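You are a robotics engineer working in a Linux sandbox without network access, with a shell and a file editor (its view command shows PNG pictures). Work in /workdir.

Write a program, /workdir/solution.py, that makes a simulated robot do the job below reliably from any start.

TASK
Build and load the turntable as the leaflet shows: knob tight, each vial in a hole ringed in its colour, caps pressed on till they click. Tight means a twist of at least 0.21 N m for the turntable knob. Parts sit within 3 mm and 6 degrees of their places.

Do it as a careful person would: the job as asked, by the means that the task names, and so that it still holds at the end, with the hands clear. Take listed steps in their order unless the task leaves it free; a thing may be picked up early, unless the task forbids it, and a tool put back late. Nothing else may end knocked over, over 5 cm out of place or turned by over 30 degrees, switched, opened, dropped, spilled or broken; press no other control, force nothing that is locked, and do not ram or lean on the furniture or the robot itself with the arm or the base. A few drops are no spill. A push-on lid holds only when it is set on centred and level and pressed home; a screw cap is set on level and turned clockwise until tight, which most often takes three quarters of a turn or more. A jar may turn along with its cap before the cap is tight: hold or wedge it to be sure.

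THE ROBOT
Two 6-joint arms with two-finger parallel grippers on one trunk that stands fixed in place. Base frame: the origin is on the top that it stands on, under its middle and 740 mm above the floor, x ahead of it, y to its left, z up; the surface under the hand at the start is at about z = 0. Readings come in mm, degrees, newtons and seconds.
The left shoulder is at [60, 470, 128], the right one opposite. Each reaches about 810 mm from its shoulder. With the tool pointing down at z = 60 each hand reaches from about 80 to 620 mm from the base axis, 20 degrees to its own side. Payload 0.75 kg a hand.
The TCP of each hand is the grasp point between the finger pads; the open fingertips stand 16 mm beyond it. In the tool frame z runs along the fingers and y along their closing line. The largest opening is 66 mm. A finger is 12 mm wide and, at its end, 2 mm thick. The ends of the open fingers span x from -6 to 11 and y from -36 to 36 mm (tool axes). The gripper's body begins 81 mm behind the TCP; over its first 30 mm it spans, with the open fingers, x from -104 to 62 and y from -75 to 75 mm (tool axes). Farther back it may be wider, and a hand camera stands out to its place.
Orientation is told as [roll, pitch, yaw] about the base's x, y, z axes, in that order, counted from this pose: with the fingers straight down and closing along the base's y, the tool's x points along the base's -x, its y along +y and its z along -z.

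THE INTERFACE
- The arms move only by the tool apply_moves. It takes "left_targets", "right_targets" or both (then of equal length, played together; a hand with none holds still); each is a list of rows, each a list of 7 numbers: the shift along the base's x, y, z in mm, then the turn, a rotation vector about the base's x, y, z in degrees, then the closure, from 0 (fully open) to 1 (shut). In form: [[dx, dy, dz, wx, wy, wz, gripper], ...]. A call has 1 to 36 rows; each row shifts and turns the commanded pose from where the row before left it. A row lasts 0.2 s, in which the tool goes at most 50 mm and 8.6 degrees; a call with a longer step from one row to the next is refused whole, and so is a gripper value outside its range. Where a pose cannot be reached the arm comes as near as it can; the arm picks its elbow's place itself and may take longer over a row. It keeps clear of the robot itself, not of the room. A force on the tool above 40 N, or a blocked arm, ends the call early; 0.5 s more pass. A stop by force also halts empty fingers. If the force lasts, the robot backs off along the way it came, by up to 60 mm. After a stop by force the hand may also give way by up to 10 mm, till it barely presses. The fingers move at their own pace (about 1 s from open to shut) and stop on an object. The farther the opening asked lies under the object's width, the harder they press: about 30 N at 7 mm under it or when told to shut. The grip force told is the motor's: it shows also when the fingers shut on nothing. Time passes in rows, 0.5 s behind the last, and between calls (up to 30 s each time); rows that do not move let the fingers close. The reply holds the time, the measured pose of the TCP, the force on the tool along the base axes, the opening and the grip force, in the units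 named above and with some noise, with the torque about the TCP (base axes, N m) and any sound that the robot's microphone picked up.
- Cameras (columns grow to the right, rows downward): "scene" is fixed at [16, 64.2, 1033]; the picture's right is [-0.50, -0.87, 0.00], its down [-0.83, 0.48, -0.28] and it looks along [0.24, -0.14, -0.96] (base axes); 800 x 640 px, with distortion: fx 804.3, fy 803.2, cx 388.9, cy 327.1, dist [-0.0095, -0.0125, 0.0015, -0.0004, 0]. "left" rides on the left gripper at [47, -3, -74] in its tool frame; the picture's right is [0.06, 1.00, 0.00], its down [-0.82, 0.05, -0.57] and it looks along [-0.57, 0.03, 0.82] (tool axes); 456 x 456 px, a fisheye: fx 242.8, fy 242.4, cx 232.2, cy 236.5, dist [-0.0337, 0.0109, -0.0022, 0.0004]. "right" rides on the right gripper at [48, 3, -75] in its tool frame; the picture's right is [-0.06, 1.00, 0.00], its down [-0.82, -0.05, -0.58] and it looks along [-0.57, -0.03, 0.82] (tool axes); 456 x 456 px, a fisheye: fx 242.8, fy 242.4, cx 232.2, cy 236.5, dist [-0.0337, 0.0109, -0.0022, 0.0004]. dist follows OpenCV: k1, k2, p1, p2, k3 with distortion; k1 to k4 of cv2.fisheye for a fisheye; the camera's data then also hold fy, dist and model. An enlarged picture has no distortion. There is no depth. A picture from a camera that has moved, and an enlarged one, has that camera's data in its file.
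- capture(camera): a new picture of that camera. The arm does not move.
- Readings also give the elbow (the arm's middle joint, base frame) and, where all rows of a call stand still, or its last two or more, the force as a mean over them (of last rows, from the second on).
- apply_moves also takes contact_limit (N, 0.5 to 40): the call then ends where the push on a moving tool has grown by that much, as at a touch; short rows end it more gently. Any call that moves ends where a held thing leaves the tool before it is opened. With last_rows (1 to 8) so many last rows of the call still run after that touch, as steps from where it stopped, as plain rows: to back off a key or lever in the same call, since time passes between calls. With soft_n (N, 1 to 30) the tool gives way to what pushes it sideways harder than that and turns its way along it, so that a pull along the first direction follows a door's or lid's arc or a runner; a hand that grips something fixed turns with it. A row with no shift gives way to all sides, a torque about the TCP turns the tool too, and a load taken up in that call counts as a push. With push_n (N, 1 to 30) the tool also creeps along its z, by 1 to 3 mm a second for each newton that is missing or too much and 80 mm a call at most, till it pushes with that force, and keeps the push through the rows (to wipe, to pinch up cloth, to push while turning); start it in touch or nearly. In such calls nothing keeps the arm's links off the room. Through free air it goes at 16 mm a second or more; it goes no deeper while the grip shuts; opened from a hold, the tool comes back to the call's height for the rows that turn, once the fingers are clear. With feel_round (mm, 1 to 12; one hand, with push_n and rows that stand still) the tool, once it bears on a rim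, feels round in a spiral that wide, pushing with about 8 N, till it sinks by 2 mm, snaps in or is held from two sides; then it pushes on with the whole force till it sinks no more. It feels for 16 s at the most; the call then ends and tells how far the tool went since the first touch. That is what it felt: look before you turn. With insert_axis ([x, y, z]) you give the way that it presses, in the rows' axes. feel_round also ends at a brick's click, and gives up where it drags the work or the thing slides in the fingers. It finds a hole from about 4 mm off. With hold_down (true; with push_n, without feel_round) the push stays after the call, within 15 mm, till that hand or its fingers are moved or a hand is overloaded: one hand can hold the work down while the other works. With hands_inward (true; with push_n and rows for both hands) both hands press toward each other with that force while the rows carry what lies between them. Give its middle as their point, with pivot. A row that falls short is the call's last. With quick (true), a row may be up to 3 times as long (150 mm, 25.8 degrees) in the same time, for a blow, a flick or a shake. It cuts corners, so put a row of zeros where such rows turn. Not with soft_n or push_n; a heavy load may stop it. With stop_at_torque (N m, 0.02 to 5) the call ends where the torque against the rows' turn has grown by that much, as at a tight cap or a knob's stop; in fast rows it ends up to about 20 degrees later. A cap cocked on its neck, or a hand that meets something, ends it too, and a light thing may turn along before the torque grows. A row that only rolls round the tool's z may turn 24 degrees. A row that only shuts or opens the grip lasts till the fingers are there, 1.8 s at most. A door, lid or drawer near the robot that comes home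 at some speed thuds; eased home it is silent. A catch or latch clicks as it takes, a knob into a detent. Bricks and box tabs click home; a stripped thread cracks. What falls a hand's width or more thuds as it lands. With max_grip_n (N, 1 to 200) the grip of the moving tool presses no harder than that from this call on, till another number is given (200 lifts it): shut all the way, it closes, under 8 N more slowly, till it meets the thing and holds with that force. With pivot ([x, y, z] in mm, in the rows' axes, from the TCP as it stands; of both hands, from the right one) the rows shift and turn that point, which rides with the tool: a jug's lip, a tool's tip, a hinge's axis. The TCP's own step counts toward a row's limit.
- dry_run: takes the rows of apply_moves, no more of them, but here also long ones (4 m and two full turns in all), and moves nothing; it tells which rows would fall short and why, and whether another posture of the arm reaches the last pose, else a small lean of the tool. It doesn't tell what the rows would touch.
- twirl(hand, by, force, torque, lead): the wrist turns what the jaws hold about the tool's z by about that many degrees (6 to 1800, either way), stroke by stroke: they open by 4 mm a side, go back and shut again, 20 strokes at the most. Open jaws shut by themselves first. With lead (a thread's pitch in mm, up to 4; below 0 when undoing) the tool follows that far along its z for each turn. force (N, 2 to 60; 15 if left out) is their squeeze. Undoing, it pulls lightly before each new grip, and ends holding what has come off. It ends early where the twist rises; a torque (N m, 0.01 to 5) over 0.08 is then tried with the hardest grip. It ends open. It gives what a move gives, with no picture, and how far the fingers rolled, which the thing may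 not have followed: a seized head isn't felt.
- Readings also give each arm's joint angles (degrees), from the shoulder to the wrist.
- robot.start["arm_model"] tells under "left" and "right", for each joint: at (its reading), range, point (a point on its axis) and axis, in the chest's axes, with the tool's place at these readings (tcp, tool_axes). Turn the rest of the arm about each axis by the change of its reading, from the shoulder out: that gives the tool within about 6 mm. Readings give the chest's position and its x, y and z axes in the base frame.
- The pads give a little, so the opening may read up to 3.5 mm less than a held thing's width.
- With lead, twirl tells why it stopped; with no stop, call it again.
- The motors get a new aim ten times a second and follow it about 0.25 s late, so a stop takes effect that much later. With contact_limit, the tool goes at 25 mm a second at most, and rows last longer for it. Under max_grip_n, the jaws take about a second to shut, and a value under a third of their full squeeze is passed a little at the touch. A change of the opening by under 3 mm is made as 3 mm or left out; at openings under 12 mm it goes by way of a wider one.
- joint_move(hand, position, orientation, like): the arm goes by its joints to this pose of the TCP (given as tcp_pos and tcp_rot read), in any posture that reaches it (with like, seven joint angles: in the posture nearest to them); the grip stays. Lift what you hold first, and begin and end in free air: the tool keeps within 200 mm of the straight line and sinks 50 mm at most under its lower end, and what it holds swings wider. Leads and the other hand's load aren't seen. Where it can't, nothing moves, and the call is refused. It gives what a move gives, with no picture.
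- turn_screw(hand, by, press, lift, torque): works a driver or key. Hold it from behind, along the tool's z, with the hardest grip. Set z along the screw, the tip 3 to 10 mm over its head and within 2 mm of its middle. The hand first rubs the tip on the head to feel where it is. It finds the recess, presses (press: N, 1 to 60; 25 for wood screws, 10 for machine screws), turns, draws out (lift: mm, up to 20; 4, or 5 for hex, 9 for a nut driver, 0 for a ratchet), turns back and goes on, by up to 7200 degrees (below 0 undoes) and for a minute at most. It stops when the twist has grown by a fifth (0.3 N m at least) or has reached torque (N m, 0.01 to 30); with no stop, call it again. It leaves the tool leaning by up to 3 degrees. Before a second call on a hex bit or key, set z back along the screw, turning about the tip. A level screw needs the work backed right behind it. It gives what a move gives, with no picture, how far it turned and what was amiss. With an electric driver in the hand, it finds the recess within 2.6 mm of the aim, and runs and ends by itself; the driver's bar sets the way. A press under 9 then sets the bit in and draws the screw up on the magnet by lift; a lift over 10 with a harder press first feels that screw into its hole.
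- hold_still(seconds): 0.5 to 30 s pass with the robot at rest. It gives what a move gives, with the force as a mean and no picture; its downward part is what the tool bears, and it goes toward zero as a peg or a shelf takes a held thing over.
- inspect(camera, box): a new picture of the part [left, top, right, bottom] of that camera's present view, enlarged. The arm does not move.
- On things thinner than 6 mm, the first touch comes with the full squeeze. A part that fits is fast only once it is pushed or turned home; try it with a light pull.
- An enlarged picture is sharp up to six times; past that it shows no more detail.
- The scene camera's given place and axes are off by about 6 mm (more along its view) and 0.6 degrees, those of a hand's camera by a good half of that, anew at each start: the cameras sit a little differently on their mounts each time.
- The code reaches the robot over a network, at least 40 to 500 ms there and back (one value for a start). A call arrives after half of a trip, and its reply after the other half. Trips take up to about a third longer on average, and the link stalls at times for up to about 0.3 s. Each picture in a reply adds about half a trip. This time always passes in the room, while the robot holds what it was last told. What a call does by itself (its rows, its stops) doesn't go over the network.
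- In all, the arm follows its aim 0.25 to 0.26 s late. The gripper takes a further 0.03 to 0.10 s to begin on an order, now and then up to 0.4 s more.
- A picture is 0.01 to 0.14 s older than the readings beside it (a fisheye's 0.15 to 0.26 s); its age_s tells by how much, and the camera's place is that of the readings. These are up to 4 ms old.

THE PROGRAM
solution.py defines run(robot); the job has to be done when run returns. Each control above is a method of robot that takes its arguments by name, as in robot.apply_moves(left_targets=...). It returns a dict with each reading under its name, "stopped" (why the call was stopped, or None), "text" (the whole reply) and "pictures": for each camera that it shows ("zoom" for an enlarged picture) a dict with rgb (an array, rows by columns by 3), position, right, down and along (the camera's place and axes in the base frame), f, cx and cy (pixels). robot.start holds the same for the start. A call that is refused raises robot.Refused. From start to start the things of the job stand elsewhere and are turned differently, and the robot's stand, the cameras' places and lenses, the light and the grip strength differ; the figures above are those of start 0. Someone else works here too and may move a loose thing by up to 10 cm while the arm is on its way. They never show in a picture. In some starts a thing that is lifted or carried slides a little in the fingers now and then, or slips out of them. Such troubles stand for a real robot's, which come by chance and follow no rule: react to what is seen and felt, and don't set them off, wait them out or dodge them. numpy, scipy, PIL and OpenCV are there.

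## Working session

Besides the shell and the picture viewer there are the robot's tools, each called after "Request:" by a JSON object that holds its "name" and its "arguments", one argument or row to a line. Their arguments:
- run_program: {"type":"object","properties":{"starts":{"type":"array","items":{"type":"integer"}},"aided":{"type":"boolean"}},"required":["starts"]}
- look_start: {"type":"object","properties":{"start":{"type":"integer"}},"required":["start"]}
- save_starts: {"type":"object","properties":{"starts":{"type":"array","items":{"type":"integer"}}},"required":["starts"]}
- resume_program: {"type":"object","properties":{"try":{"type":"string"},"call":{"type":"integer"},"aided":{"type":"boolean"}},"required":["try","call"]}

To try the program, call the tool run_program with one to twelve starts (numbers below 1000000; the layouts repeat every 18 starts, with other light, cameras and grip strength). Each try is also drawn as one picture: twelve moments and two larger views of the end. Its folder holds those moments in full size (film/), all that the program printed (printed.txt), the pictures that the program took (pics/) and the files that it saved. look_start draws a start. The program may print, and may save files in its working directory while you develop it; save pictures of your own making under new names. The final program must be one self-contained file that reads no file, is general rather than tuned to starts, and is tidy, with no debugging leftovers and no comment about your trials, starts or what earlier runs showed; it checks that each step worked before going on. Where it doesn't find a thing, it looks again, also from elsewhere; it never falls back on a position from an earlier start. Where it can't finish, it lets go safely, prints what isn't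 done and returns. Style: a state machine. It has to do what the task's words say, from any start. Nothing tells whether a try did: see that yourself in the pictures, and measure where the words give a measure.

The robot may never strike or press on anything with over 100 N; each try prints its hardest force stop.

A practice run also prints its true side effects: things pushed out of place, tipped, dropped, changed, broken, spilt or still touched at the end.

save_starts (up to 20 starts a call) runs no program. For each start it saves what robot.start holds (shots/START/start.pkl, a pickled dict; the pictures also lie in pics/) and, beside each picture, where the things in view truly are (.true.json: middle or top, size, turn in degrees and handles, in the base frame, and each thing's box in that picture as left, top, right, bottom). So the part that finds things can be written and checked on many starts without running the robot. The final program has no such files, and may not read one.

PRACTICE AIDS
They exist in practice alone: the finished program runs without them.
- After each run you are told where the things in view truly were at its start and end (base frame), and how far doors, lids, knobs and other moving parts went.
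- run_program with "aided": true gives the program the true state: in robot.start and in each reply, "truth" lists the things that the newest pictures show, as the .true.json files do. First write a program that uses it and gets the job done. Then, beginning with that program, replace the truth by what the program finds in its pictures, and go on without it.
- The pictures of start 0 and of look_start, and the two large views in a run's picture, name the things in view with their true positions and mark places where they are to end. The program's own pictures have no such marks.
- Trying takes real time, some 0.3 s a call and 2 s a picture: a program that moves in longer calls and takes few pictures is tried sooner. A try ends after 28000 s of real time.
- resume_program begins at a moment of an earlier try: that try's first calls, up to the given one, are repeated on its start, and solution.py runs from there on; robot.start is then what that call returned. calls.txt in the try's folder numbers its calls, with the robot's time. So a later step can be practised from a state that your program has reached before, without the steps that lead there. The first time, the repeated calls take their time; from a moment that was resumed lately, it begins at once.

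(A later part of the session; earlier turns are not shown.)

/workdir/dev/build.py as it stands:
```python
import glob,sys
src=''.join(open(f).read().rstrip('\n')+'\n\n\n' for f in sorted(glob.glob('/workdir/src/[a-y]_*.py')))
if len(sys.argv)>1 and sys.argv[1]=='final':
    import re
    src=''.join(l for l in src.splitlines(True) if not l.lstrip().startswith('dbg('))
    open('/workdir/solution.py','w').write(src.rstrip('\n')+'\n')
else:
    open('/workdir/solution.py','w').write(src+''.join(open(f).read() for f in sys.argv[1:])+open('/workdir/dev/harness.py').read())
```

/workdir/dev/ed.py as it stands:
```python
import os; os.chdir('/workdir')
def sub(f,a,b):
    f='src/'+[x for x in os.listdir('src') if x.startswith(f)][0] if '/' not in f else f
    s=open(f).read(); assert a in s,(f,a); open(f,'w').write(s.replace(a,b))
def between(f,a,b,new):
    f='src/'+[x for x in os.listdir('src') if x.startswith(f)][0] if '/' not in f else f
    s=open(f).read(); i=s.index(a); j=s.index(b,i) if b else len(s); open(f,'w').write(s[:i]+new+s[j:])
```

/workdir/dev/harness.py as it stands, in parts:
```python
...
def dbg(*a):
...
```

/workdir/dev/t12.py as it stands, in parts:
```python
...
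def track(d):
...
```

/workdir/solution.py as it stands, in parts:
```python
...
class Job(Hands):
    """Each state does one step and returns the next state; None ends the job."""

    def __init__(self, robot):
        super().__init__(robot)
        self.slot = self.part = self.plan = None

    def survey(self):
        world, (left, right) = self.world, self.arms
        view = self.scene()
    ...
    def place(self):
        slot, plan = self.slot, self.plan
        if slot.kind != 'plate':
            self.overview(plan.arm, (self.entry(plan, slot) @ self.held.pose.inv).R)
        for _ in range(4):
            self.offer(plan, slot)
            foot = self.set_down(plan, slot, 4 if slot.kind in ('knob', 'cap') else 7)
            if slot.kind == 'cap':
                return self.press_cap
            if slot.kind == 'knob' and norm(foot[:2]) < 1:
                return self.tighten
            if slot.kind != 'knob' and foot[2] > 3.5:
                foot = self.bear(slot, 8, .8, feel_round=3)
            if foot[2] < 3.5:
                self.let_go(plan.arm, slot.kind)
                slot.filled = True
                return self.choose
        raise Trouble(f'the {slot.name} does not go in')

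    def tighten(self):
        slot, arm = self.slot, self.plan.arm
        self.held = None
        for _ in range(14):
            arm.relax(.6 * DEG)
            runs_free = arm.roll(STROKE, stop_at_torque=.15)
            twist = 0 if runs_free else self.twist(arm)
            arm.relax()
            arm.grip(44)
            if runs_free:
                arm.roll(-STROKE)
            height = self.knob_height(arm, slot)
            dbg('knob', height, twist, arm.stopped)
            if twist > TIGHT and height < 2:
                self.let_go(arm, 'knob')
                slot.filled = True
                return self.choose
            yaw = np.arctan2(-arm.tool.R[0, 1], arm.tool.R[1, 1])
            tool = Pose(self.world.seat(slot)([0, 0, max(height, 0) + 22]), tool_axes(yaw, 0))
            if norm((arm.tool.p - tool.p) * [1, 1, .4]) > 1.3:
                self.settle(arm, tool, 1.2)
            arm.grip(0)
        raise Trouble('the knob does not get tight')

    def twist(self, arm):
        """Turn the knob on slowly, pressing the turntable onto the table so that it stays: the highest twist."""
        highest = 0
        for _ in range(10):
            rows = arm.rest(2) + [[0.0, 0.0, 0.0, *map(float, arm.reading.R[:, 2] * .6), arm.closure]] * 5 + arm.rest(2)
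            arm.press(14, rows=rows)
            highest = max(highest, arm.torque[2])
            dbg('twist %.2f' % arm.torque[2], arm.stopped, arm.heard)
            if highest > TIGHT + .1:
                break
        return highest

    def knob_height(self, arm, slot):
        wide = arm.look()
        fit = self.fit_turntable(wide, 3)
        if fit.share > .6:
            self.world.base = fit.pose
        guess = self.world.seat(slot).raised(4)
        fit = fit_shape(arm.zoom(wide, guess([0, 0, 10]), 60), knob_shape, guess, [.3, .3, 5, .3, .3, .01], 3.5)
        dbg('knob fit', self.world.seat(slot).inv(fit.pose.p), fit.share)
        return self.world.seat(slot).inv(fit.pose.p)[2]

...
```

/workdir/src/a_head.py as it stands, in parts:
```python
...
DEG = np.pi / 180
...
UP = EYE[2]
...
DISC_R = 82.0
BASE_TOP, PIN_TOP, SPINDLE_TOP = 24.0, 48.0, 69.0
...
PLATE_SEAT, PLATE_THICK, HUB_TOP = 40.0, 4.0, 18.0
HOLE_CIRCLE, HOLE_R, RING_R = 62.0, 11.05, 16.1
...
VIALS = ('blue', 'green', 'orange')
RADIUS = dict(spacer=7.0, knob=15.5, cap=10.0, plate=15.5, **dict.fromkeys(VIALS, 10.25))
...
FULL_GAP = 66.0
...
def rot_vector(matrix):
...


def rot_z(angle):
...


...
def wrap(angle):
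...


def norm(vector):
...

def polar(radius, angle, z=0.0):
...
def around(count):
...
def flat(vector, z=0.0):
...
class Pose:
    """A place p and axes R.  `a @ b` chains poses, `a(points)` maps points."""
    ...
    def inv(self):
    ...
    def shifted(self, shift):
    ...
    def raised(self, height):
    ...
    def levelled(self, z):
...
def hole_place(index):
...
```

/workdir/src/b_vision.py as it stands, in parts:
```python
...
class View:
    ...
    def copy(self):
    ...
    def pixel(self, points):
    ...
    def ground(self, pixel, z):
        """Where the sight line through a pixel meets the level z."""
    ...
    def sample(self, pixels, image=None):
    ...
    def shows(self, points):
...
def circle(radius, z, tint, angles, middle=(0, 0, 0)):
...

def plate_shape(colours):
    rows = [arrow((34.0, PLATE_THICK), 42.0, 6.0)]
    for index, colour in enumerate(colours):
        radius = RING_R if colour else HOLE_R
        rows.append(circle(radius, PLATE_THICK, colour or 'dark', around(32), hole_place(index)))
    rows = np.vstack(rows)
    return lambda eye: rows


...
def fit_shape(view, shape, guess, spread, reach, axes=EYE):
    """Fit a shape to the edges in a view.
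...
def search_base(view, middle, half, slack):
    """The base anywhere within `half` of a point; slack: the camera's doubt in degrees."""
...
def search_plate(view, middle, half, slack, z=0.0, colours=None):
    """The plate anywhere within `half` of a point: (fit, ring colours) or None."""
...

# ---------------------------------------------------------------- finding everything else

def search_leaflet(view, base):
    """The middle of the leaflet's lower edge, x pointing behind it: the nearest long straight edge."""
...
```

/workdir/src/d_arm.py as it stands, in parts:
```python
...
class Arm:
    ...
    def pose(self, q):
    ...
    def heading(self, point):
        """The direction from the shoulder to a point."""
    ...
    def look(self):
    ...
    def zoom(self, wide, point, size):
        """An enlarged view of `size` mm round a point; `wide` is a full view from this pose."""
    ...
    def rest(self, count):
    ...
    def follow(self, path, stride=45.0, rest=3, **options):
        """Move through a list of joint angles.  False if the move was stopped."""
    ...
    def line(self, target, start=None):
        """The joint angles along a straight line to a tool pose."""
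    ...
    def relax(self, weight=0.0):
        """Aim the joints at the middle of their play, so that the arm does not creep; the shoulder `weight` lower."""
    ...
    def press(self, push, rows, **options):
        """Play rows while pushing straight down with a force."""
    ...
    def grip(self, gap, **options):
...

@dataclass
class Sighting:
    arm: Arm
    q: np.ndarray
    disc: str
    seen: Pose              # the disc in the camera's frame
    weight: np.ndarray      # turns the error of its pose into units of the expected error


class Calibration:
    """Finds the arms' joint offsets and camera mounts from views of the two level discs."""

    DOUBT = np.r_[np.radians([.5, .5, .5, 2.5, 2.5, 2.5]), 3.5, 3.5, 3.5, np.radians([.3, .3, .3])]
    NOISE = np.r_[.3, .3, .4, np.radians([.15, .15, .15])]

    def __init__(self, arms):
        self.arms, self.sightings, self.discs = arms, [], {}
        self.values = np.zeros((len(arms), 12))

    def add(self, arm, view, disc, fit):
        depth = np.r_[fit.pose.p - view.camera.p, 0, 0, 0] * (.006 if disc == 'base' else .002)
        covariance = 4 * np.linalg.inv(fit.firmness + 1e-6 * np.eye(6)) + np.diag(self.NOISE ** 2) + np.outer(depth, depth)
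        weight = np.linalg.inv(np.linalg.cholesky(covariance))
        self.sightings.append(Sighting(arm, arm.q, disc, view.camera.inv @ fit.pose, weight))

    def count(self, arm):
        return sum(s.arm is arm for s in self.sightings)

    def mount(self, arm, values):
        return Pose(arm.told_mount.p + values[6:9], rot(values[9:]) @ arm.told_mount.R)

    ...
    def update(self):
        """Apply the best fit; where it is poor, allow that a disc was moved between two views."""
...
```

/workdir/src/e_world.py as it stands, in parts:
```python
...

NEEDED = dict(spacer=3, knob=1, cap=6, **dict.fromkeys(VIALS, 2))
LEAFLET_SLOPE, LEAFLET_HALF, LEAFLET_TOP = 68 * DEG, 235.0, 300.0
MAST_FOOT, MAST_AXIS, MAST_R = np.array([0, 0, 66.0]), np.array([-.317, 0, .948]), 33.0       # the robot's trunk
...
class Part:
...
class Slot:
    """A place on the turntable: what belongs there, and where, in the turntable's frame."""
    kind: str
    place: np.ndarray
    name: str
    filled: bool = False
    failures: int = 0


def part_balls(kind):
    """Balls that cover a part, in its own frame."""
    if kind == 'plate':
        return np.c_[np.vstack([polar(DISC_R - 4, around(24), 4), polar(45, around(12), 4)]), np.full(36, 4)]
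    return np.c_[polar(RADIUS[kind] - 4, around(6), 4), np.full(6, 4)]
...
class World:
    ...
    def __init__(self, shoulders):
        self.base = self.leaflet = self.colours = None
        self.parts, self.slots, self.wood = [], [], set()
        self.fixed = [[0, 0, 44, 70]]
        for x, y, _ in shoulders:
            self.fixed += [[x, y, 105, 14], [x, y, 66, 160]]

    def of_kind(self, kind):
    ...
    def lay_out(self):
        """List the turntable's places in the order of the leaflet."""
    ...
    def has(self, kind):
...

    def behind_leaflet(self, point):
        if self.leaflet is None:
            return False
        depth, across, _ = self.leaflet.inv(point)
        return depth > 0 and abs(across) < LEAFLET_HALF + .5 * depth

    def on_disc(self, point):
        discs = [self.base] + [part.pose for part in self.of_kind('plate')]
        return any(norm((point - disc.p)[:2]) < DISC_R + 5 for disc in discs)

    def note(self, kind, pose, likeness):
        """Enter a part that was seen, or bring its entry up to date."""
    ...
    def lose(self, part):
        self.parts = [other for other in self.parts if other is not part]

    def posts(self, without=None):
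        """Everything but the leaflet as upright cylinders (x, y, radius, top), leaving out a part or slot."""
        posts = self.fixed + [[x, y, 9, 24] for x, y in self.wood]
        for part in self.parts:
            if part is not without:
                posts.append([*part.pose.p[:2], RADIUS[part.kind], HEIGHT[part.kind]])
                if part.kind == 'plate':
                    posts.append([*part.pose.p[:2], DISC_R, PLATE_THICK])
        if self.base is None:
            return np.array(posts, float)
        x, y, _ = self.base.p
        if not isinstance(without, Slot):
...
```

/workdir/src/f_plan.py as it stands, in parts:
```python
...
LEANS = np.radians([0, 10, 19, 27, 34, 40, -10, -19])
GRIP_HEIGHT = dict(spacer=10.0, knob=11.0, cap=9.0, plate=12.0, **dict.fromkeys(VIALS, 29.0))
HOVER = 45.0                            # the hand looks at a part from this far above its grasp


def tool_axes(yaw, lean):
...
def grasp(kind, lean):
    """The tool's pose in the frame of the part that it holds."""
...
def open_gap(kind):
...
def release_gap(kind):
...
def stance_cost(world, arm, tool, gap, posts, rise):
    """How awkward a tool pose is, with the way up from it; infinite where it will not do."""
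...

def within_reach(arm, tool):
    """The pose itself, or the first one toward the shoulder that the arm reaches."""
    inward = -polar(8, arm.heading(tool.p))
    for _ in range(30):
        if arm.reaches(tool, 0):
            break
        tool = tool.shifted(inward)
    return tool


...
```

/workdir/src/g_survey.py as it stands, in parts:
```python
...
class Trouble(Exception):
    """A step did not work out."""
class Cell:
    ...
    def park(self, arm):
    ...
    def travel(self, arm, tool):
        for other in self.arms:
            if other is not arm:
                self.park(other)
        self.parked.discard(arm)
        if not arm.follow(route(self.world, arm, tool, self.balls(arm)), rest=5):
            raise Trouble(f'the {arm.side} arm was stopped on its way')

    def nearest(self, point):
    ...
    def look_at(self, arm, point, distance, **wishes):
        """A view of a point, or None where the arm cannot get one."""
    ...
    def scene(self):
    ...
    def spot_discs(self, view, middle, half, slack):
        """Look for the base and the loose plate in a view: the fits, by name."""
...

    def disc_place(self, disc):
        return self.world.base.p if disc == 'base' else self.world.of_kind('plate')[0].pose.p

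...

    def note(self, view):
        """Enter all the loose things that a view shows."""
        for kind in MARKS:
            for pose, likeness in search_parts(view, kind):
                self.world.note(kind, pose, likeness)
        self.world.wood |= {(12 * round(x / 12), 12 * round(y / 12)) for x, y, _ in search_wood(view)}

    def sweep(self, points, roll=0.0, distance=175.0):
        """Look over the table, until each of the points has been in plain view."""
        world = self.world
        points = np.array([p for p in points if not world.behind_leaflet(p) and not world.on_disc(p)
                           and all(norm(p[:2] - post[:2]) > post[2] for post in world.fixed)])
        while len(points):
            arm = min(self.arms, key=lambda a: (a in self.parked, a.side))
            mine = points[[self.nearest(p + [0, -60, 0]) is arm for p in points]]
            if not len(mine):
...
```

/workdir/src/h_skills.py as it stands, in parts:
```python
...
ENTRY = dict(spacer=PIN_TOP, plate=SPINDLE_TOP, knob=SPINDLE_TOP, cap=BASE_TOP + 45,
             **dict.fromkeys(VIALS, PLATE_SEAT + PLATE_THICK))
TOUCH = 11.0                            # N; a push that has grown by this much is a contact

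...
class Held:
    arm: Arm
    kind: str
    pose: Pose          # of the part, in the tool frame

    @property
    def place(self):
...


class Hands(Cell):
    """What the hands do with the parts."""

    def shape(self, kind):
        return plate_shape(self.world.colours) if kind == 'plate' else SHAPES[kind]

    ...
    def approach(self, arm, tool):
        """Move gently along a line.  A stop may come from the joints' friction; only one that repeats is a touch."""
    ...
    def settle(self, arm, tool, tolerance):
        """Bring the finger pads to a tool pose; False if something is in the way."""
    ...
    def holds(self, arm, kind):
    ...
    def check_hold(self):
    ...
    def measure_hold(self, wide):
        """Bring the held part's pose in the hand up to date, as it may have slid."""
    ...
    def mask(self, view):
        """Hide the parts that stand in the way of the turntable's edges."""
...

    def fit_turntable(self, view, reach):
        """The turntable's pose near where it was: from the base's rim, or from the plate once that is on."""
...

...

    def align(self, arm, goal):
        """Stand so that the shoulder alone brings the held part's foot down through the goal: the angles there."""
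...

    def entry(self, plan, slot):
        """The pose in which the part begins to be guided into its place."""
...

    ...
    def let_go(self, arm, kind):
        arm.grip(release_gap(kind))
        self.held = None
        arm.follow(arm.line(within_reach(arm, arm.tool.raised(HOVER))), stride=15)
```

```bash
cd /workdir/dev; cat > x1.py <<'E'
from ed import *
# ---- world
sub('e',"""    filled: bool = False
    failures: int = 0

""","""    filled: bool = False
    failures: int = 0

    @property
    def given_up(self):
        return self.failures >= PATIENCE

""")
sub('e',"NEEDED = dict(spacer=3, knob=1, cap=6, **dict.fromkeys(VIALS, 2))\n","""NEEDED = dict(spacer=3, plate=1, knob=1, cap=6, **dict.fromkeys(VIALS, 2))
PATIENCE = 9                            # troubles with one place, after which it is given up
TABLE = np.array([[x, y, 0.0] for x in range(-30, 650, 50) for y in range(-560, 420, 50) if x < 480 or y < 250])
""")
sub('e',"""    def behind_leaflet(self, point):""","""    def next_slot(self):
        \"\"\"The next place to fill.  Only a vial or a cap that was given up may be passed over.\"\"\"
        for slot in self.slots:
            below = [s for s in self.slots if s.kind in VIALS and norm((s.place - slot.place)[:2]) < 1]
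            if slot.filled or (slot.kind == 'cap' and not below[0].filled):
                continue
            if not slot.given_up:
                return slot
            if not below:
                break
        return None

    def lacking(self):
        \"\"\"The kinds of which fewer loose parts are known than are still needed.\"\"\"
        return [kind for kind in NEEDED if len(self.of_kind(kind))
                < sum(slot.kind == kind and not slot.filled and not slot.given_up for slot in self.slots)]

    def behind_leaflet(self, point):""")
sub('e',"""        discs = [self.base] + [part.pose for part in self.of_kind('plate')]
        return any(norm((point - disc.p)[:2]) < DISC_R + 5 for disc in discs)
""","""        discs = [self.base] + [part.pose for part in self.of_kind('plate')]
        return any(norm((point - disc.p)[:2]) < DISC_R + 5 for disc in discs if disc)
""")
sub('e',"""        self.parts = [other for other in self.parts if other is not part]
""","""        self.parts = [other for other in self.parts if other is not part]
        self.last_seen = flat(part.pose.p)

    def free_spots(self, kind, near, without=None):
        \"\"\"Places on the table with room for a part and the fingers, the nearest to a point first.\"\"\"
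        grid = np.array([[x, y, 0.0] for x in range(130, 460, 25) for y in range(-420, 330, 25)])
        posts = self.posts(without)
        room = (norm(grid[:, None, :2] - posts[:, :2]) - posts[:, 2]).min(1)
        if self.leaflet is not None:
            room = np.minimum(room, -self.leaflet.inv(grid)[:, 0])
        grid = grid[room > (DISC_R + 12 if kind == 'plate' else RADIUS[kind] + 35)]
        return [Pose(point) for point in grid[norm(grid - flat(near)).argsort()]]
""")
sub('e',"self.base = self.leaflet = self.colours = None","self.base = self.leaflet = self.colours = self.last_seen = None")

# ---- plan
between('f',"@dataclass\nclass Plan:","def within_reach",'''@dataclass
class Plan:
    """One hand's way to take a part."""
    cost: float
    arm: Arm
    hand: Pose          # the tool in the part's frame


def spins(world, arm, goal, hand, gap, posts, rise):
    """The cost of a grasp at a pose, for each of 24 turns about the upright."""
    return np.array([stance_cost(world, arm, goal @ Pose(R=rot_z(yaw)) @ hand, gap, posts, rise) for yaw in around(24)])


def plans(world, arms, part, goal, slot=None):
    """The ways to bring a part to a goal with one grasp, the best first."""
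    kind, found = part.kind, []
    posts_here, posts_there = world.posts(part), world.posts(slot or part)
    for arm, lean in itertools.product(arms, [0] if slot and kind == 'knob' else LEANS):
        if max(norm((pose.p - arm.chain.shoulder)[:2]) for pose in (part.pose, goal)) > 600 + 200 * abs(lean):
            continue
        hand = grasp(kind, lean)
        take = spins(world, arm, part.pose, hand, open_gap(kind), posts_here, HOVER)
        if np.isfinite(take.min()):
            put = spins(world, arm, goal, hand, release_gap(kind), posts_there, LEAVE)
            costs = take + (put if slot and kind == 'plate' else put.min()) + (lean / (20 * DEG)) ** 2
            found.append(Plan(costs.min(), arm, Pose(R=rot_z(around(24)[costs.argmin()])) @ hand))
    return sorted((plan for plan in found if np.isfinite(plan.cost)), key=lambda plan: plan.cost)


''')
sub('f',"HOVER = 45.0                            # the hand looks at a part from this far above its grasp\n","HOVER = 45.0                            # the hand looks at a part from this far above its grasp\nLEAVE = 38.0                            # and must be able to rise this far from where it puts one\n")

# ---- cell
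sub('g',"        self.held = None\n","        self.held = self.active = None\n")
sub('g',"""        self.parked.discard(arm)
""","""        self.parked.discard(arm)
        self.active = arm
""")
between('g',"    def disc_place(self, disc):","    def note(self, view):",'''    def disc(self, name):
        """The pose of the base or of the loose plate, or None."""
        return self.world.base if name == 'base' else next((p.pose for p in self.world.of_kind('plate')), None)

    def scout(self, name):
        """Look down on the table from high up, here and there, until a disc shows."""
        for x, roll in ((280, 0), (200, 50), (330, -50)):
            for y in (220, -100, 60, 360, -300):
                if self.disc(name) is not None:
                    return
                point = np.array([x, y, 0.0])
                view = self.look_at(self.nearest(point), point, 240, roll=roll * DEG)
                if view is not None:
                    self.spot_discs(view, point, 260, 5)

    def sight(self, arm, name, roll, lean, distance):
        """Take one calibration view of a disc."""
        point = flat(self.disc(name).p, BASE_TOP if name == 'base' else PLATE_THICK)
        view = self.look_at(arm, point, distance, roll=roll * DEG, lean=lean * DEG)
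        if view is None:
            return
        for name, fit in self.spot_discs(view, point, 220, 5).items():
            if fit.count > (125 if name == 'base' else 200):
                self.calibration.add(arm, view, name, fit)
        if self.calibration.sightings:
            self.calibration.update()

''')
sub('g',"""    def sweep(self, points, roll=0.0, distance=175.0):
        \"\"\"Look over the table, until each of the points has been in plain view.\"\"\"""","""    def sweep(self, points, roll=0.0, distance=175.0, enough=lambda: False):
        \"\"\"Look over the table, until each of the points has been in plain view or enough is found.\"\"\"""")
sub('g',"        while len(points):","        while len(points) and not enough():")

# ---- skills
between('h',"    def fit_turntable(self, view, reach):","    def align(self, arm, goal):",'''    def track(self, view, reach):
        """Bring the turntable's pose up to date, from the base's rim or the mounted plate; False if it is not there."""
        world, view = self.world, view.copy()
        self.mask(view)
        lift = Pose(UP * PLATE_SEAT * world.has('plate'))
        shape = plate_shape(world.colours, blanks=False) if world.has('plate') else base_shape
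        guess = world.base if reach < 3 else world.base.levelled(0)
        fit = fit_shape(view, shape, guess @ lift, [6, 6, 1.2, .35, .35, 3], reach)
        dbg('turntable', (fit.pose @ lift.inv).p - world.base.p, rot_vector(fit.pose.R @ world.base.R.T) / DEG, fit.share, fit.count)
        if fit.share < .6 or fit.count < 50:
            return False
        world.base = fit.pose @ lift.inv
        return True

    def overview(self, arm, axes):
        """Look at the whole turntable, with the hand turned about as it will be for the work; find it anew if need be."""
        world = self.world
        lean = np.arcsin(axes[:, 2] @ np.cross(axes[:, 1], UP))
        roll = wrap(np.arctan2(-axes[0, 1], axes[1, 1]) - arm.heading(world.base.p))
        top = PLATE_SEAT if world.has('plate') else BASE_TOP
        for distance, turn in ((125, 0), (125, 0), (220, 0), (125, 1), (260, -1), (125, -1)):
            view = self.look_at(arm, flat(world.base.p, top), distance, roll=roll + turn, lean=lean)
            if view is None:
                continue
            if distance < 200 and self.track(view, 5):
                self.watcher = arm
                return
            if world.has('plate'):
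                fit, _ = search_plate(view, world.base.p, 160, 1, PLATE_SEAT, world.colours) or (None, None)
            else:
                fit = search_base(view, world.base.p, 160, 1)
            dbg('search turntable', fit and fit.pose.p)
            if fit:
                world.base = fit.pose.levelled(0)
        raise Trouble('the turntable is not to be seen')

    def base_is_under(self, view):
        """Whether the dark base shows through the holes of the held plate where it should, and only there."""
        place = self.held.place
        points = place(np.vstack([hole_place(index) + polar(r, around(12)) for index in range(8) for r in (3, 7)]))
        pixels = view.pixel(points[view.shows(points)])
        radius = norm((view.ground(pixels, BASE_TOP) - self.world.base.p)[:, :2])
        dark = view.sample(pixels).max(1) < .55 * view.level
        inside, outside = dark[(radius > 45) & (radius < 76)], dark[radius > 95]
        dbg('under', inside.mean(), len(inside), outside.mean(), len(outside))
        return (~inside).sum() <= .3 * len(inside) and outside.sum() <= .3 * len(outside)

''')
between('h',"    def entry(self, plan, slot):",None,'''    def best_spin(self, goal, slot=None):
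        """The goal, turned about the upright as suits the hand that holds the part; None if no turn does."""
        held = self.held
        costs = spins(self.world, held.arm, goal, held.pose.inv, release_gap(held.kind), self.world.posts(slot), LEAVE)
        if slot and slot.kind == 'plate':
            costs[1:] = np.inf
        return around(24)[costs.argmin()] if np.isfinite(costs.min()) else None

    def entry(self, slot):
        """The pose in which the held part begins to be guided into its place."""
        return (self.world.seat(slot) @ Pose(R=rot_z(self.held.spin))).raised(ENTRY[slot.kind] - slot.place[2])

    def carry(self, pose):
        """Carry the held part to a pose: the view from there."""
        arm = self.held.arm
        self.travel(arm, within_reach(arm, pose @ self.held.pose.inv))
        self.check_hold()
        return arm.look()

    def bring(self, slot):
        """Carry the held part to above all that stands on the turntable, and see that this is still there."""
        held = self.held
        for _ in range(3):
            held.spin = self.best_spin(self.world.seat(slot), slot)
            if held.spin is None:
                break
            view = self.carry(self.entry(slot).raised(ABOVE_ALL - ENTRY[slot.kind]))
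            if self.base_is_under(view) if slot.kind == 'plate' else self.track(view, 5):
                return
            if slot.kind == 'plate':
                raise Trouble('the base is not under the plate')
            self.overview(held.arm, held.arm.tool.R)
        raise Trouble(f'the hand cannot bring the {slot.name} to its place')

    def offer(self, slot):
        """Hold the part just over its place, and measure both."""
        view = self.carry(self.entry(slot).raised(15))
        self.measure_hold(view)
        if slot.kind != 'plate' and not self.track(view, 2):
            raise Trouble('the turntable is not where it was')

    def foot(self, slot):
        """Where the held part stands, counted from its place."""
        return self.world.seat(slot).inv(self.held.place.p)

    def set_down(self, slot, push):
        """Lower the held part into its place until it bears on something: where its foot is then."""
        arm = self.held.arm
        arm.follow([self.align(arm, self.entry(slot))], stride=3, contact_limit=TOUCH + 3)
        dbg('entry', self.foot(slot), arm.stopped, arm.force)
        self.check_hold()
        return self.bear(slot, push, 1.6 + (ENTRY[slot.kind] - slot.place[2]) / 15)

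    def bear(self, slot, push, seconds, **options):
        arm = self.held.arm
        arm.press(push, arm.rest(round(5 * seconds)), **options)
        dbg('bear', push, self.foot(slot), arm.stopped, arm.force, arm.heard)
        self.check_hold()
        return self.foot(slot)

    def stand(self, spot):
        """Stand the held part on the table."""
        held, arm = self.held, self.held.arm
        view = self.carry(spot.raised(30))
        self.measure_hold(view)
        self.approach(arm, spot.raised(4) @ held.pose.inv)
        arm.press(4, arm.rest(8))
        self.check_hold()
        place = held.place
        dbg('stood', place.p - spot.p, place.tilt / DEG)
        if place.p[2] > 5:
            raise Trouble(f'something is in the way of the {held.kind}')
        self.let_go(arm, held.kind)
        self.world.parts.append(Part(held.kind, place.levelled(0)))

    def rise(self, arm, height=HOVER):
        arm.follow(arm.line(within_reach(arm, arm.tool.raised(height))), stride=15)

    def let_go(self, arm, kind):
        arm.grip(release_gap(kind))
        self.held = None
        self.rise(arm)
''')
sub('h',"TOUCH = 11.0 ","ABOVE_ALL = 90.0                        # a part carried this high passes over the loaded turntable\nTOUCH = 11.0 ")
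sub('h',"    pose: Pose          # of the part, in the tool frame\n","    pose: Pose          # of the part, in the tool frame\n    spin: float = 0.0   # how it is to stand turned in its place\n")
sub('h','''    """What the hands do with the parts."""
''','''    """What the hands do with the parts."""

    watcher = None      # the arm that last had a view of the whole turntable
''')
sub('b',"def plate_shape(colours):","def plate_shape(colours, blanks=True):")
sub('b',"""        radius = RING_R if colour else HOLE_R
        rows.append(circle(radius, PLATE_THICK, colour or 'dark', around(32), hole_place(index)))""","""        if colour or blanks:
            radius = RING_R if colour else HOLE_R
            rows.append(circle(radius, PLATE_THICK, colour or 'dark', around(32), hole_place(index)))""")
E
python3 x1.py
cat > ../src/i_job.py <<'E'
# ---------------------------------------------------------------- the job, state by state

# Views that calibrate an arm: the hand's roll and lean in degrees, and its distance from the disc.
CALIBRATION_VIEWS = ((0, 0, 150), (70, 0, 130), (-70, 15, 130), (20, -19, 140), (-20, 27, 130),
                     (110, 10, 170), (-40, 0, 170), (40, 27, 170))
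# Sweeps over the table for a part that is missing: the hand's roll in degrees, and its distance.
SEARCHES = ((60, 150), (-70, 150), (140, 130))
STROKE = 138 * DEG                      # the wrist turns the knob from minus this angle to plus
TIGHT = .26                             # N m as read: the 0.21 asked for, and the wrist's own friction


class Job(Hands):
    """Each state does one step and returns the next state; None ends the job."""

    def __init__(self, robot):
        super().__init__(robot)
        self.slot = self.part = self.plan = self.spot = None
        self.searches = self.troubles = 0

    def find_discs(self):
        world, view = self.world, self.scene()
        self.spot_discs(view, [300, 50], 300, 1)
        self.scout('base')
        if world.base is None:
            return self.finish
        world.leaflet = search_leaflet(view, world.base.p)
        if world.leaflet is None:
            view = self.look_at(self.nearest(world.base.p), world.base.p, 240)
            world.leaflet = (view and search_leaflet(view, world.base.p)) or Pose(world.base.p + [DISC_R + 30, 0, 0])
        self.scout('plate')
        return self.calibrate if world.colours else self.finish

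    def calibrate(self):
        world, calibration, rough = self.world, self.calibration, self.world.base.p
        for arm in self.arms[::-1]:
            near, far = sorted(('base', 'plate'), key=lambda name: norm(self.disc(name).p - arm.chain.shoulder))
            for view in CALIBRATION_VIEWS:
                if calibration.count(arm) < 5:
                    self.sight(arm, near, *view)
            if near == 'plate':
                self.sight(arm, far, 0, 27, 130)
        world.base = calibration.discs.get('base', world.base)
        if norm(world.base.p - rough) < 30:
            world.leaflet = world.leaflet.shifted(world.base.p - rough)
        plate, = world.of_kind('plate')
        plate.pose = calibration.discs.get('plate', plate.pose)
        dbg('cal', calibration.cost, [(calibration.count(a), np.degrees(a.offsets)) for a in self.arms])
        return self.survey

    def survey(self):
        self.sweep(TABLE)
        self.world.lay_out()
        dbg('found', {k: len(self.world.of_kind(k)) for k in NEEDED})
        return self.choose

    def choose(self):
        """Pick the next place to fill, a part for it, and the way to take that."""
        world = self.world
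        self.slot = slot = world.next_slot()
        if slot is None:
            return self.review
        if world.lacking() and self.searches <= len(SEARCHES):
            return self.search
        self.searches *= bool(world.lacking())
        seat, self.spot = world.seat(slot), None
        parts = sorted(world.of_kind(slot.kind),
                       key=lambda part: norm(part.pose.p - seat.p) + 500 * (part.failures - part.likeness))
        for self.part in parts:
            ways = plans(world, self.arms, self.part, seat, slot)
            if ways:
                self.plan = ways[self.part.failures // 2 % len(ways)]
                dbg('==', slot.name, self.plan.arm.side, np.arccos(-self.plan.hand.R[2, 2]) / DEG, self.plan.cost, self.part.pose.p)
                return self.fetch
        return self.relay

    def search(self):
        """Look for missing parts: first round where one was last seen, then all over the table."""
        world = self.world
        dbg('search', self.searches, world.lacking(), world.last_seen)
        if 'plate' in world.lacking():
            self.scout('plate')
        if self.searches:
            roll, distance = SEARCHES[self.searches - 1]
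            self.sweep(TABLE, roll * DEG, distance, lambda: not world.lacking())
        elif world.last_seen is not None:
            self.sweep(TABLE[norm(TABLE - world.last_seen) < 150], enough=lambda: not world.lacking())
        self.searches += 1
        return self.choose

    def relay(self):
        """No one grasp brings a part to its place: find a spot from which a second one does."""
        world, slot = self.world, self.slot
        seat = world.seat(slot)
        for self.part in world.of_kind(slot.kind):
            for spot in world.free_spots(slot.kind, (self.part.pose.p + 2 * seat.p) / 3, self.part)[:60:3]:
                self.spot = spot @ Pose(R=self.part.pose.R)
                ways = plans(world, self.arms, self.part, self.spot)
                if ways and plans(world, self.arms, Part(slot.kind, self.spot), seat, slot):
                    self.plan = ways[0]
                    dbg('== relay', slot.name, self.plan.arm.side, self.plan.cost, self.part.pose.p, spot.p)
                    return self.fetch
        slot.failures += PATIENCE // 2
        raise Trouble(f'no part for the {slot.name} is to be had')

    def fetch(self):
        slot, arm = self.slot, self.plan.arm
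        if self.spot is None and (slot.kind == 'plate' or slot.kind == 'spacer' and self.watcher is not arm):
            self.overview(arm, self.world.base.R @ self.plan.hand.R if slot.kind == 'plate' else arm.tool.R)
        self.part.failures += 1
        self.take(self.plan, self.part)
        return self.put_aside if self.spot else self.place

    def place(self):
        slot = self.slot
        self.bring(slot)
        for _ in range(4):
            self.offer(slot)
            foot = self.set_down(slot, 4 if slot.kind in ('knob', 'cap') else 7)
            if slot.kind == 'knob':
                if norm(foot[:2]) < 1:
                    return self.tighten
            elif self.press_home(slot) if slot.kind == 'cap' else self.sink_home(slot, foot):
                self.let_go(self.held.arm, slot.kind)
                slot.filled = True
                return self.choose
        raise Trouble(f'the {slot.name} does not go in')

    def sink_home(self, slot, foot):
        if foot[2] > 3.5:
            foot = self.bear(slot, 8, .8, feel_round=3)
        return foot[2] < 3.5

    def press_home(self, slot):
        """Press a cap ever harder, until it is heard to take."""
        arm, start = self.held.arm, self.foot(slot)
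        for push in (12, 17, 22, 27, 32):
            if re.search('snap|click', arm.heard) or norm((self.foot(slot) - start)[:2]) > 5:
                break
            self.bear(slot, push, 2)
        return bool(re.search('snap|click', arm.heard))

    def tighten(self):
        slot, arm = self.slot, self.plan.arm
        self.held = None
        for _ in range(14):
            arm.relax(.6 * DEG)
            runs_free = arm.roll(STROKE, stop_at_torque=.15)
            dbg('stroke', arm.torque[2], arm.gap, self.world.seat(slot).inv(arm.tool.p))
            twist = 0 if runs_free else self.twist(arm)
            arm.relax()
            arm.grip(44)
            if runs_free:
                arm.roll(-STROKE)
            friction = arm.torque[2]
            height = self.knob_height(arm, slot)
            dbg('knob', height, twist, friction, arm.stopped)
            if twist > TIGHT and height < 2:
                self.let_go(arm, 'knob')
                slot.filled = True
                return self.choose
            yaw = np.arctan2(-arm.tool.R[0, 1], arm.tool.R[1, 1])
            tool = Pose(self.world.seat(slot)([0, 0, max(height, 0) + 22]), tool_axes(yaw, 0))
            if norm((arm.tool.p - tool.p) * [1, 1, .4]) > 1.3:
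                self.settle(arm, tool, 1.2)
            arm.grip(0)
        raise Trouble('the knob does not get tight')

    def twist(self, arm):
        """Turn the knob on slowly, pressing the turntable onto the table so that it stays: the highest twist."""
        highest = 0
        for _ in range(10):
            rows = arm.rest(2) + [[0.0, 0.0, 0.0, *map(float, arm.reading.R[:, 2] * .6), arm.closure]] * 5 + arm.rest(2)
            arm.press(14, rows=rows)
            highest = max(highest, arm.torque[2])
            dbg('twist %.2f' % arm.torque[2], arm.stopped, arm.heard)
            if highest > TIGHT + .08 or TIGHT < highest > arm.torque[2] + .06:
                break
        return highest

    def knob_height(self, arm, slot):
        wide = arm.look()
        self.track(wide, 2.9)
        guess = self.world.seat(slot).raised(4)
        fit = fit_shape(arm.zoom(wide, guess([0, 0, 10]), 60), knob_shape, guess, [.3, .3, 5, .3, .3, .01], 3.5)
        dbg('knob fit', self.world.seat(slot).inv(fit.pose.p), fit.share)
        return self.world.seat(slot).inv(fit.pose.p)[2]

    def put_aside(self):
        """Stand the held part on a free spot of the table."""
        held = self.held
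        spots = [self.spot] * bool(self.spot) + self.world.free_spots(held.kind, held.place.p)[:60:2]
        self.spot = None
        for spot in spots:
            spin = self.best_spin(spot)
            if spin is not None:
                self.stand(spot @ Pose(R=rot_z(spin)))
                return self.choose
        raise Trouble(f'there is no room to put the {held.kind} down')

    def recover(self):
        """After a trouble: get the hand clear, put down what it holds, and choose anew."""
        arm, held = self.active, self.held
        self.troubles += 1
        if self.slot:
            self.slot.failures += 1
        if held and not self.holds(arm, held.kind):
            self.world.last_seen, self.held, self.searches = flat(held.place.p), None, 0
        if not self.held:
            arm.grip(min(FULL_GAP, arm.gap + 12))
        self.rise(arm)
        if self.troubles > 4 * PATIENCE:
            return self.finish
        if self.held:
            return self.put_aside
        return self.choose if self.world.slots else self.find_discs

    def review(self):
        return self.finish

    def finish(self):
        for arm in self.arms:
            self.park(arm)
        undone = [slot.name for slot in self.world.slots if not slot.filled] if self.world.slots else ['everything']
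        print('Not done: ' + ', '.join(undone) if undone else 'The turntable is built and loaded.')

    def work(self, state):
        while state:
            dbg('state', state.__name__, self)
            try:
                state = state()
            except (Trouble, self.robot.Refused) as trouble:
                print(f'{state.__name__}: {trouble}')
                dbg('TROUBLE', trouble, self.active.stopped, self.active.heard)
                state = self.recover


def run(robot):
    job = Job(robot)
    job.work(job.find_discs)
E
cd /workdir; python3 dev/build.py; python3 -c "import solution"
```

```text
(no output)
```

Request:
{"name": "run_program", "arguments": {
  "starts": [1,5,7,12]
}}

```text
start 1: the program ran to its end; ended at 1377 s after 612 calls; force stops 0; side effects: none; picture: runs/021_start1/film.png
truly, at the start (base frame, mm): turntable base middle [347.0, -35.0, 35.0], turned -91.0 degrees; brass spacer middle [338.0, 389.0, 8.0], turned 104.0 degrees; brass spacer middle [149.0, 102.0, 8.0], turned -97.0 degrees; brass spacer middle [87.0, 181.0, 8.0], turned -164.0 degrees; hole plate middle [406.0, 209.0, 9.0], turned -94.0 degrees; blue banded vial middle [395.0, 89.0, 23.0], turned -93.0 degrees; orange banded vial middle [164.0, -362.0, 23.0], turned -57.0 degrees; green banded vial middle [474.0, -109.0, 23.0], turned 95.0 degrees; orange banded vial middle [102.0, -71.0, 23.0], turned -141.0 degrees; green banded vial middle [190.0, -128.0, 23.0], turned 161.0 degrees; blue banded vial middle [281.0, -187.0, 23.0], turned 153.0 degrees; turntable knob middle [247.0, 176.0, 8.0], turned -122.0 degrees; snap cap middle [493.0, -215.0, 6.0], turned 155.0 degrees; snap cap middle [462.0, -51.0, 6.0], turned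 -152.0 degrees; snap cap middle [315.0, -260.0, 6.0], turned 60.0 degrees; snap cap middle [170.0, -68.0, 6.0], turned -163.0 degrees
truly, at the end (base frame, mm): turntable base middle [348.0, -42.0, 35.0], turned -97.0 degrees; hole plate middle [349.0, -42.0, 49.0], turned -96.0 degrees; blue banded vial middle [287.0, -35.0, 47.0], turned -103.0 degrees; orange banded vial middle [387.0, -91.0, 47.0], turned -56.0 degrees; green banded vial middle [342.0, -103.0, 47.0], turned 115.0 degrees; orange banded vial middle [299.0, -81.0, 47.0], turned -160.0 degrees; green banded vial middle [410.0, -49.0, 47.0], turned 111.0 degrees; blue banded vial middle [397.0, -4.0, 47.0], turned 169.0 degrees; turntable knob middle [348.0, -42.0, 66.0], turned 169.0 degrees; snap cap middle [387.0, -91.0, 67.0], turned -154.0 degrees; snap cap middle [342.0, -103.0, 67.0], turned 76.0 degrees; snap cap middle [299.0, -81.0, 67.0], turned 134.0 degrees; snap cap middle [287.0, -35.0, 67.0], turned -178.0 degrees; snap cap middle [397.0, -4.0, 68.0], turned -147.0 degrees; snap cap middle [410.0, -49.0, 67.0], turned -55.0 degrees; gas inlet tube middle [371.0, 470.0, 54.0], turned -90.0 degrees
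place: the cap slipped out of the fingers
fetch: the cap is not where it was
fetch: the cap is not where it was
fetch: the cap is not where it was
fetch: the cap is not where it was
fetch: the cap is not where it was
fetch: the cap is not where it was
fetch: the cap is not where it was
fetch: the cap is not where it was
Not done: cap in hole 6
calls 612 real 492

start 5: the program ran to its end; ended at 1412 s after 678 calls; force stops 0; side effects: none; picture: runs/021_start5/film.png
truly, at the start (base frame, mm): turntable base middle [343.0, -62.0, 35.0], turned 7.0 degrees; brass spacer middle [206.0, 338.0, 8.0], turned 145.0 degrees; brass spacer middle [454.0, 77.0, 8.0], turned 65.0 degrees; brass spacer middle [254.0, 252.0, 8.0], turned -116.0 degrees; hole plate middle [397.0, 245.0, 9.0], turned -172.0 degrees; blue banded vial middle [355.0, -395.0, 23.0], turned -44.0 degrees; orange banded vial middle [575.0, -161.0, 23.0], turned -58.0 degrees; green banded vial middle [535.0, -206.0, 23.0], turned -58.0 degrees; orange banded vial middle [224.0, -338.0, 23.0], turned -97.0 degrees; green banded vial middle [490.0, -154.0, 23.0], turned -125.0 degrees; blue banded vial middle [269.0, -186.0, 23.0], turned -139.0 degrees; turntable knob middle [192.0, 55.0, 8.0], turned 127.0 degrees; snap cap middle [591.0, -238.0, 6.0], turned 84.0 degrees; snap cap middle [463.0, -24.0, 6.0], turned 77.0 degrees; snap cap middle [146.0, -228.0, 6.0], turned 27.0 degrees; snap cap middle [185.0, -46.0, 6.0], turned -29.0 degrees
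truly, at the end (base frame, mm): turntable base middle [340.0, -66.0, 35.0], turned 7.0 degrees; brass spacer middle [373.0, -73.0, 32.0], turned 149.0 degrees; brass spacer middle [336.0, -32.0, 32.0], turned -138.0 degrees; hole plate middle [340.0, -66.0, 49.0], turned 7.0 degrees; blue banded vial middle [291.0, -27.0, 47.0], turned 8.0 degrees; orange banded vial middle [575.0, -161.0, 23.0], turned -58.0 degrees; green banded vial middle [331.0, -4.0, 47.0], turned -5.0 degrees; orange banded vial middle [388.0, -104.0, 47.0], turned -80.0 degrees; green banded vial middle [400.0, -58.0, 47.0], turned -98.0 degrees; blue banded vial middle [347.0, -128.0, 47.0], turned -143.0 degrees; turntable knob middle [340.0, -66.0, 66.0], turned -7.0 degrees; snap cap middle [591.0, -238.0, 6.0], turned 84.0 degrees; snap cap middle [347.0, -128.0, 67.0], turned 120.0 degrees; snap cap middle [291.0, -27.0, 67.0], turned 18.0 degrees; snap cap middle [388.0, -104.0, 67.0], turned -58.0 degrees; snap cap middle [331.0, -4.0, 67.0], turned -91.0 degrees
fetch: the hand did not get down to the spacer
fetch: the hand did not get down to the spacer
solution.py:1445: RuntimeWarning: Mean of empty slice.
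  dbg('under', inside.mean(), len(inside), outside.mean(), len(outside))
  ret = ret.dtype.type(ret / rcount)
place: the turntable is not where it was
relay: no part for the vial in hole 4 is to be had
relay: no part for the vial in hole 4 is to be had
Not done: vial in hole 4, cap in hole 4
calls 678 real 509

start 7: the program ran to its end; ended at 1321 s after 671 calls; force stops 0; side effects: none; picture: runs/021_start7/film.png
truly, at the start (base frame, mm): turntable base middle [272.0, -77.0, 35.0], turned -98.0 degrees; brass spacer middle [145.0, -89.0, 8.0], turned -69.0 degrees; brass spacer middle [400.0, 5.0, 8.0], turned 17.0 degrees; brass spacer middle [220.0, 54.0, 8.0], turned -113.0 degrees; hole plate middle [346.0, 261.0, 9.0], turned -3.0 degrees; blue banded vial middle [244.0, -419.0, 23.0], turned 33.0 degrees; orange banded vial middle [410.0, -64.0, 23.0], turned 107.0 degrees; green banded vial middle [117.0, -217.0, 23.0], turned -95.0 degrees; orange banded vial middle [285.0, -210.0, 23.0], turned -83.0 degrees; green banded vial middle [74.0, -311.0, 23.0], turned 132.0 degrees; blue banded vial middle [211.0, -353.0, 23.0], turned 166.0 degrees; turntable knob middle [144.0, 239.0, 8.0], turned 87.0 degrees; snap cap middle [80.0, 45.0, 6.0], turned -168.0 degrees; snap cap middle [182.0, -225.0, 6.0], turned 121.0 degrees; snap cap middle [184.0, -441.0, 6.0], turned -65.0 degrees; snap cap middle [467.0, -315.0, 6.0], turned -29.0 degrees
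truly, at the end (base frame, mm): turntable base middle [270.0, -82.0, 35.0], turned -98.0 degrees; brass spacer middle [304.0, -87.0, 32.0], turned 99.0 degrees; hole plate middle [270.0, -83.0, 49.0], turned -98.0 degrees; blue banded vial middle [321.0, -45.0, 47.0], turned 83.0 degrees; orange banded vial middle [307.0, -132.0, 47.0], turned 95.0 degrees; green banded vial middle [261.0, -144.0, 47.0], turned -101.0 degrees; orange banded vial middle [220.0, -120.0, 47.0], turned -35.0 degrees; green banded vial middle [331.0, -92.0, 47.0], turned 65.0 degrees; blue banded vial middle [209.0, -73.0, 47.0], turned -173.0 degrees; turntable knob middle [270.0, -82.0, 66.0], turned 55.0 degrees; snap cap middle [261.0, -144.0, 67.0], turned -178.0 degrees; snap cap middle [209.0, -73.0, 67.0], turned 131.0 degrees; snap cap middle [331.0, -92.0, 67.0], turned -17.0 degrees; snap cap middle [307.0, -132.0, 67.0], turned 29.0 degrees; snap cap middle [220.0, -120.0, 67.0], turned 136.0 degrees; snap cap middle [43.0, -232.0, 6.0], turned -45.0 degrees
fetch: the cap slipped out of the fingers
fetch: the cap is not where it was
fetch: the cap is not where it was
fetch: the cap is not where it was
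fetch: the cap is not where it was
fetch: the cap is not where it was
fetch: the cap is not where it was
fetch: the cap is not where it was
fetch: the cap is not where it was
fetch: the cap is not where it was
fetch: the cap is not where it was
fetch: the cap is not where it was
fetch: the cap is not where it was
fetch: the cap is not where it was
Not done: cap in hole 6
calls 671 real 484

start 12: the program ran to its end; ended at 976 s after 469 calls; force stops 0; side effects: none; picture: runs/021_start12/film.png
truly, at the start (base frame, mm): turntable base middle [355.0, 5.0, 35.0], turned 124.0 degrees; brass spacer middle [209.0, 82.0, 8.0], turned -38.0 degrees; brass spacer middle [321.0, -244.0, 8.0], turned -63.0 degrees; brass spacer middle [76.0, 218.0, 8.0], turned 166.0 degrees; hole plate middle [380.0, 230.0, 9.0], turned 172.0 degrees; blue banded vial middle [305.0, -307.0, 23.0], turned 32.0 degrees; orange banded vial middle [307.0, -381.0, 23.0], turned 6.0 degrees; green banded vial middle [260.0, -225.0, 23.0], turned -74.0 degrees; orange banded vial middle [366.0, -436.0, 23.0], turned 30.0 degrees; green banded vial middle [417.0, -358.0, 23.0], turned 62.0 degrees; blue banded vial middle [145.0, -137.0, 23.0], turned 170.0 degrees; turntable knob middle [193.0, 184.0, 8.0], turned 133.0 degrees; snap cap middle [543.0, -294.0, 6.0], turned -149.0 degrees; snap cap middle [428.0, -143.0, 6.0], turned -58.0 degrees; snap cap middle [159.0, -256.0, 6.0], turned -148.0 degrees; snap cap middle [170.0, -25.0, 6.0], turned 99.0 degrees
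truly, at the end (base frame, mm): turntable base middle [355.0, 5.0, 35.0], turned 124.0 degrees; brass spacer middle [347.0, 38.0, 32.0], turned -37.0 degrees; brass spacer middle [382.0, -16.0, 32.0], turned -154.0 degrees; hole plate middle [355.0, 6.0, 49.0], turned 124.0 degrees; blue banded vial middle [305.0, -307.0, 23.0], turned 32.0 degrees; orange banded vial middle [307.0, -381.0, 23.0], turned 6.0 degrees; green banded vial middle [260.0, -225.0, 23.0], turned -74.0 degrees; orange banded vial middle [366.0, -436.0, 23.0], turned 30.0 degrees; green banded vial middle [417.0, -358.0, 23.0], turned 62.0 degrees; blue banded vial middle [145.0, -137.0, 23.0], turned 170.0 degrees; turntable knob middle [355.0, 5.0, 74.0], turned -34.0 degrees; snap cap middle [543.0, -294.0, 6.0], turned -149.0 degrees; snap cap middle [428.0, -143.0, 6.0], turned -58.0 degrees; snap cap middle [159.0, -256.0, 6.0], turned -148.0 degrees; snap cap middle [170.0, -25.0, 6.0], turned 99.0 degrees; snap cap middle [110.0, -263.0, 6.0], turned -76.0 degrees
fetch: the spacer is not where it was
tighten: the knob does not get tight
relay: no part for the knob is to be had
relay: no part for the knob is to be had
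Not done: knob, vial in hole 1, vial in hole 2, vial in hole 3, vial in hole 4, vial in hole 5, vial in hole 6, cap in hole 1, cap in hole 2, cap in hole 3, cap in hole 4, cap in hole 5, cap in hole 6
calls 469 real 336
```

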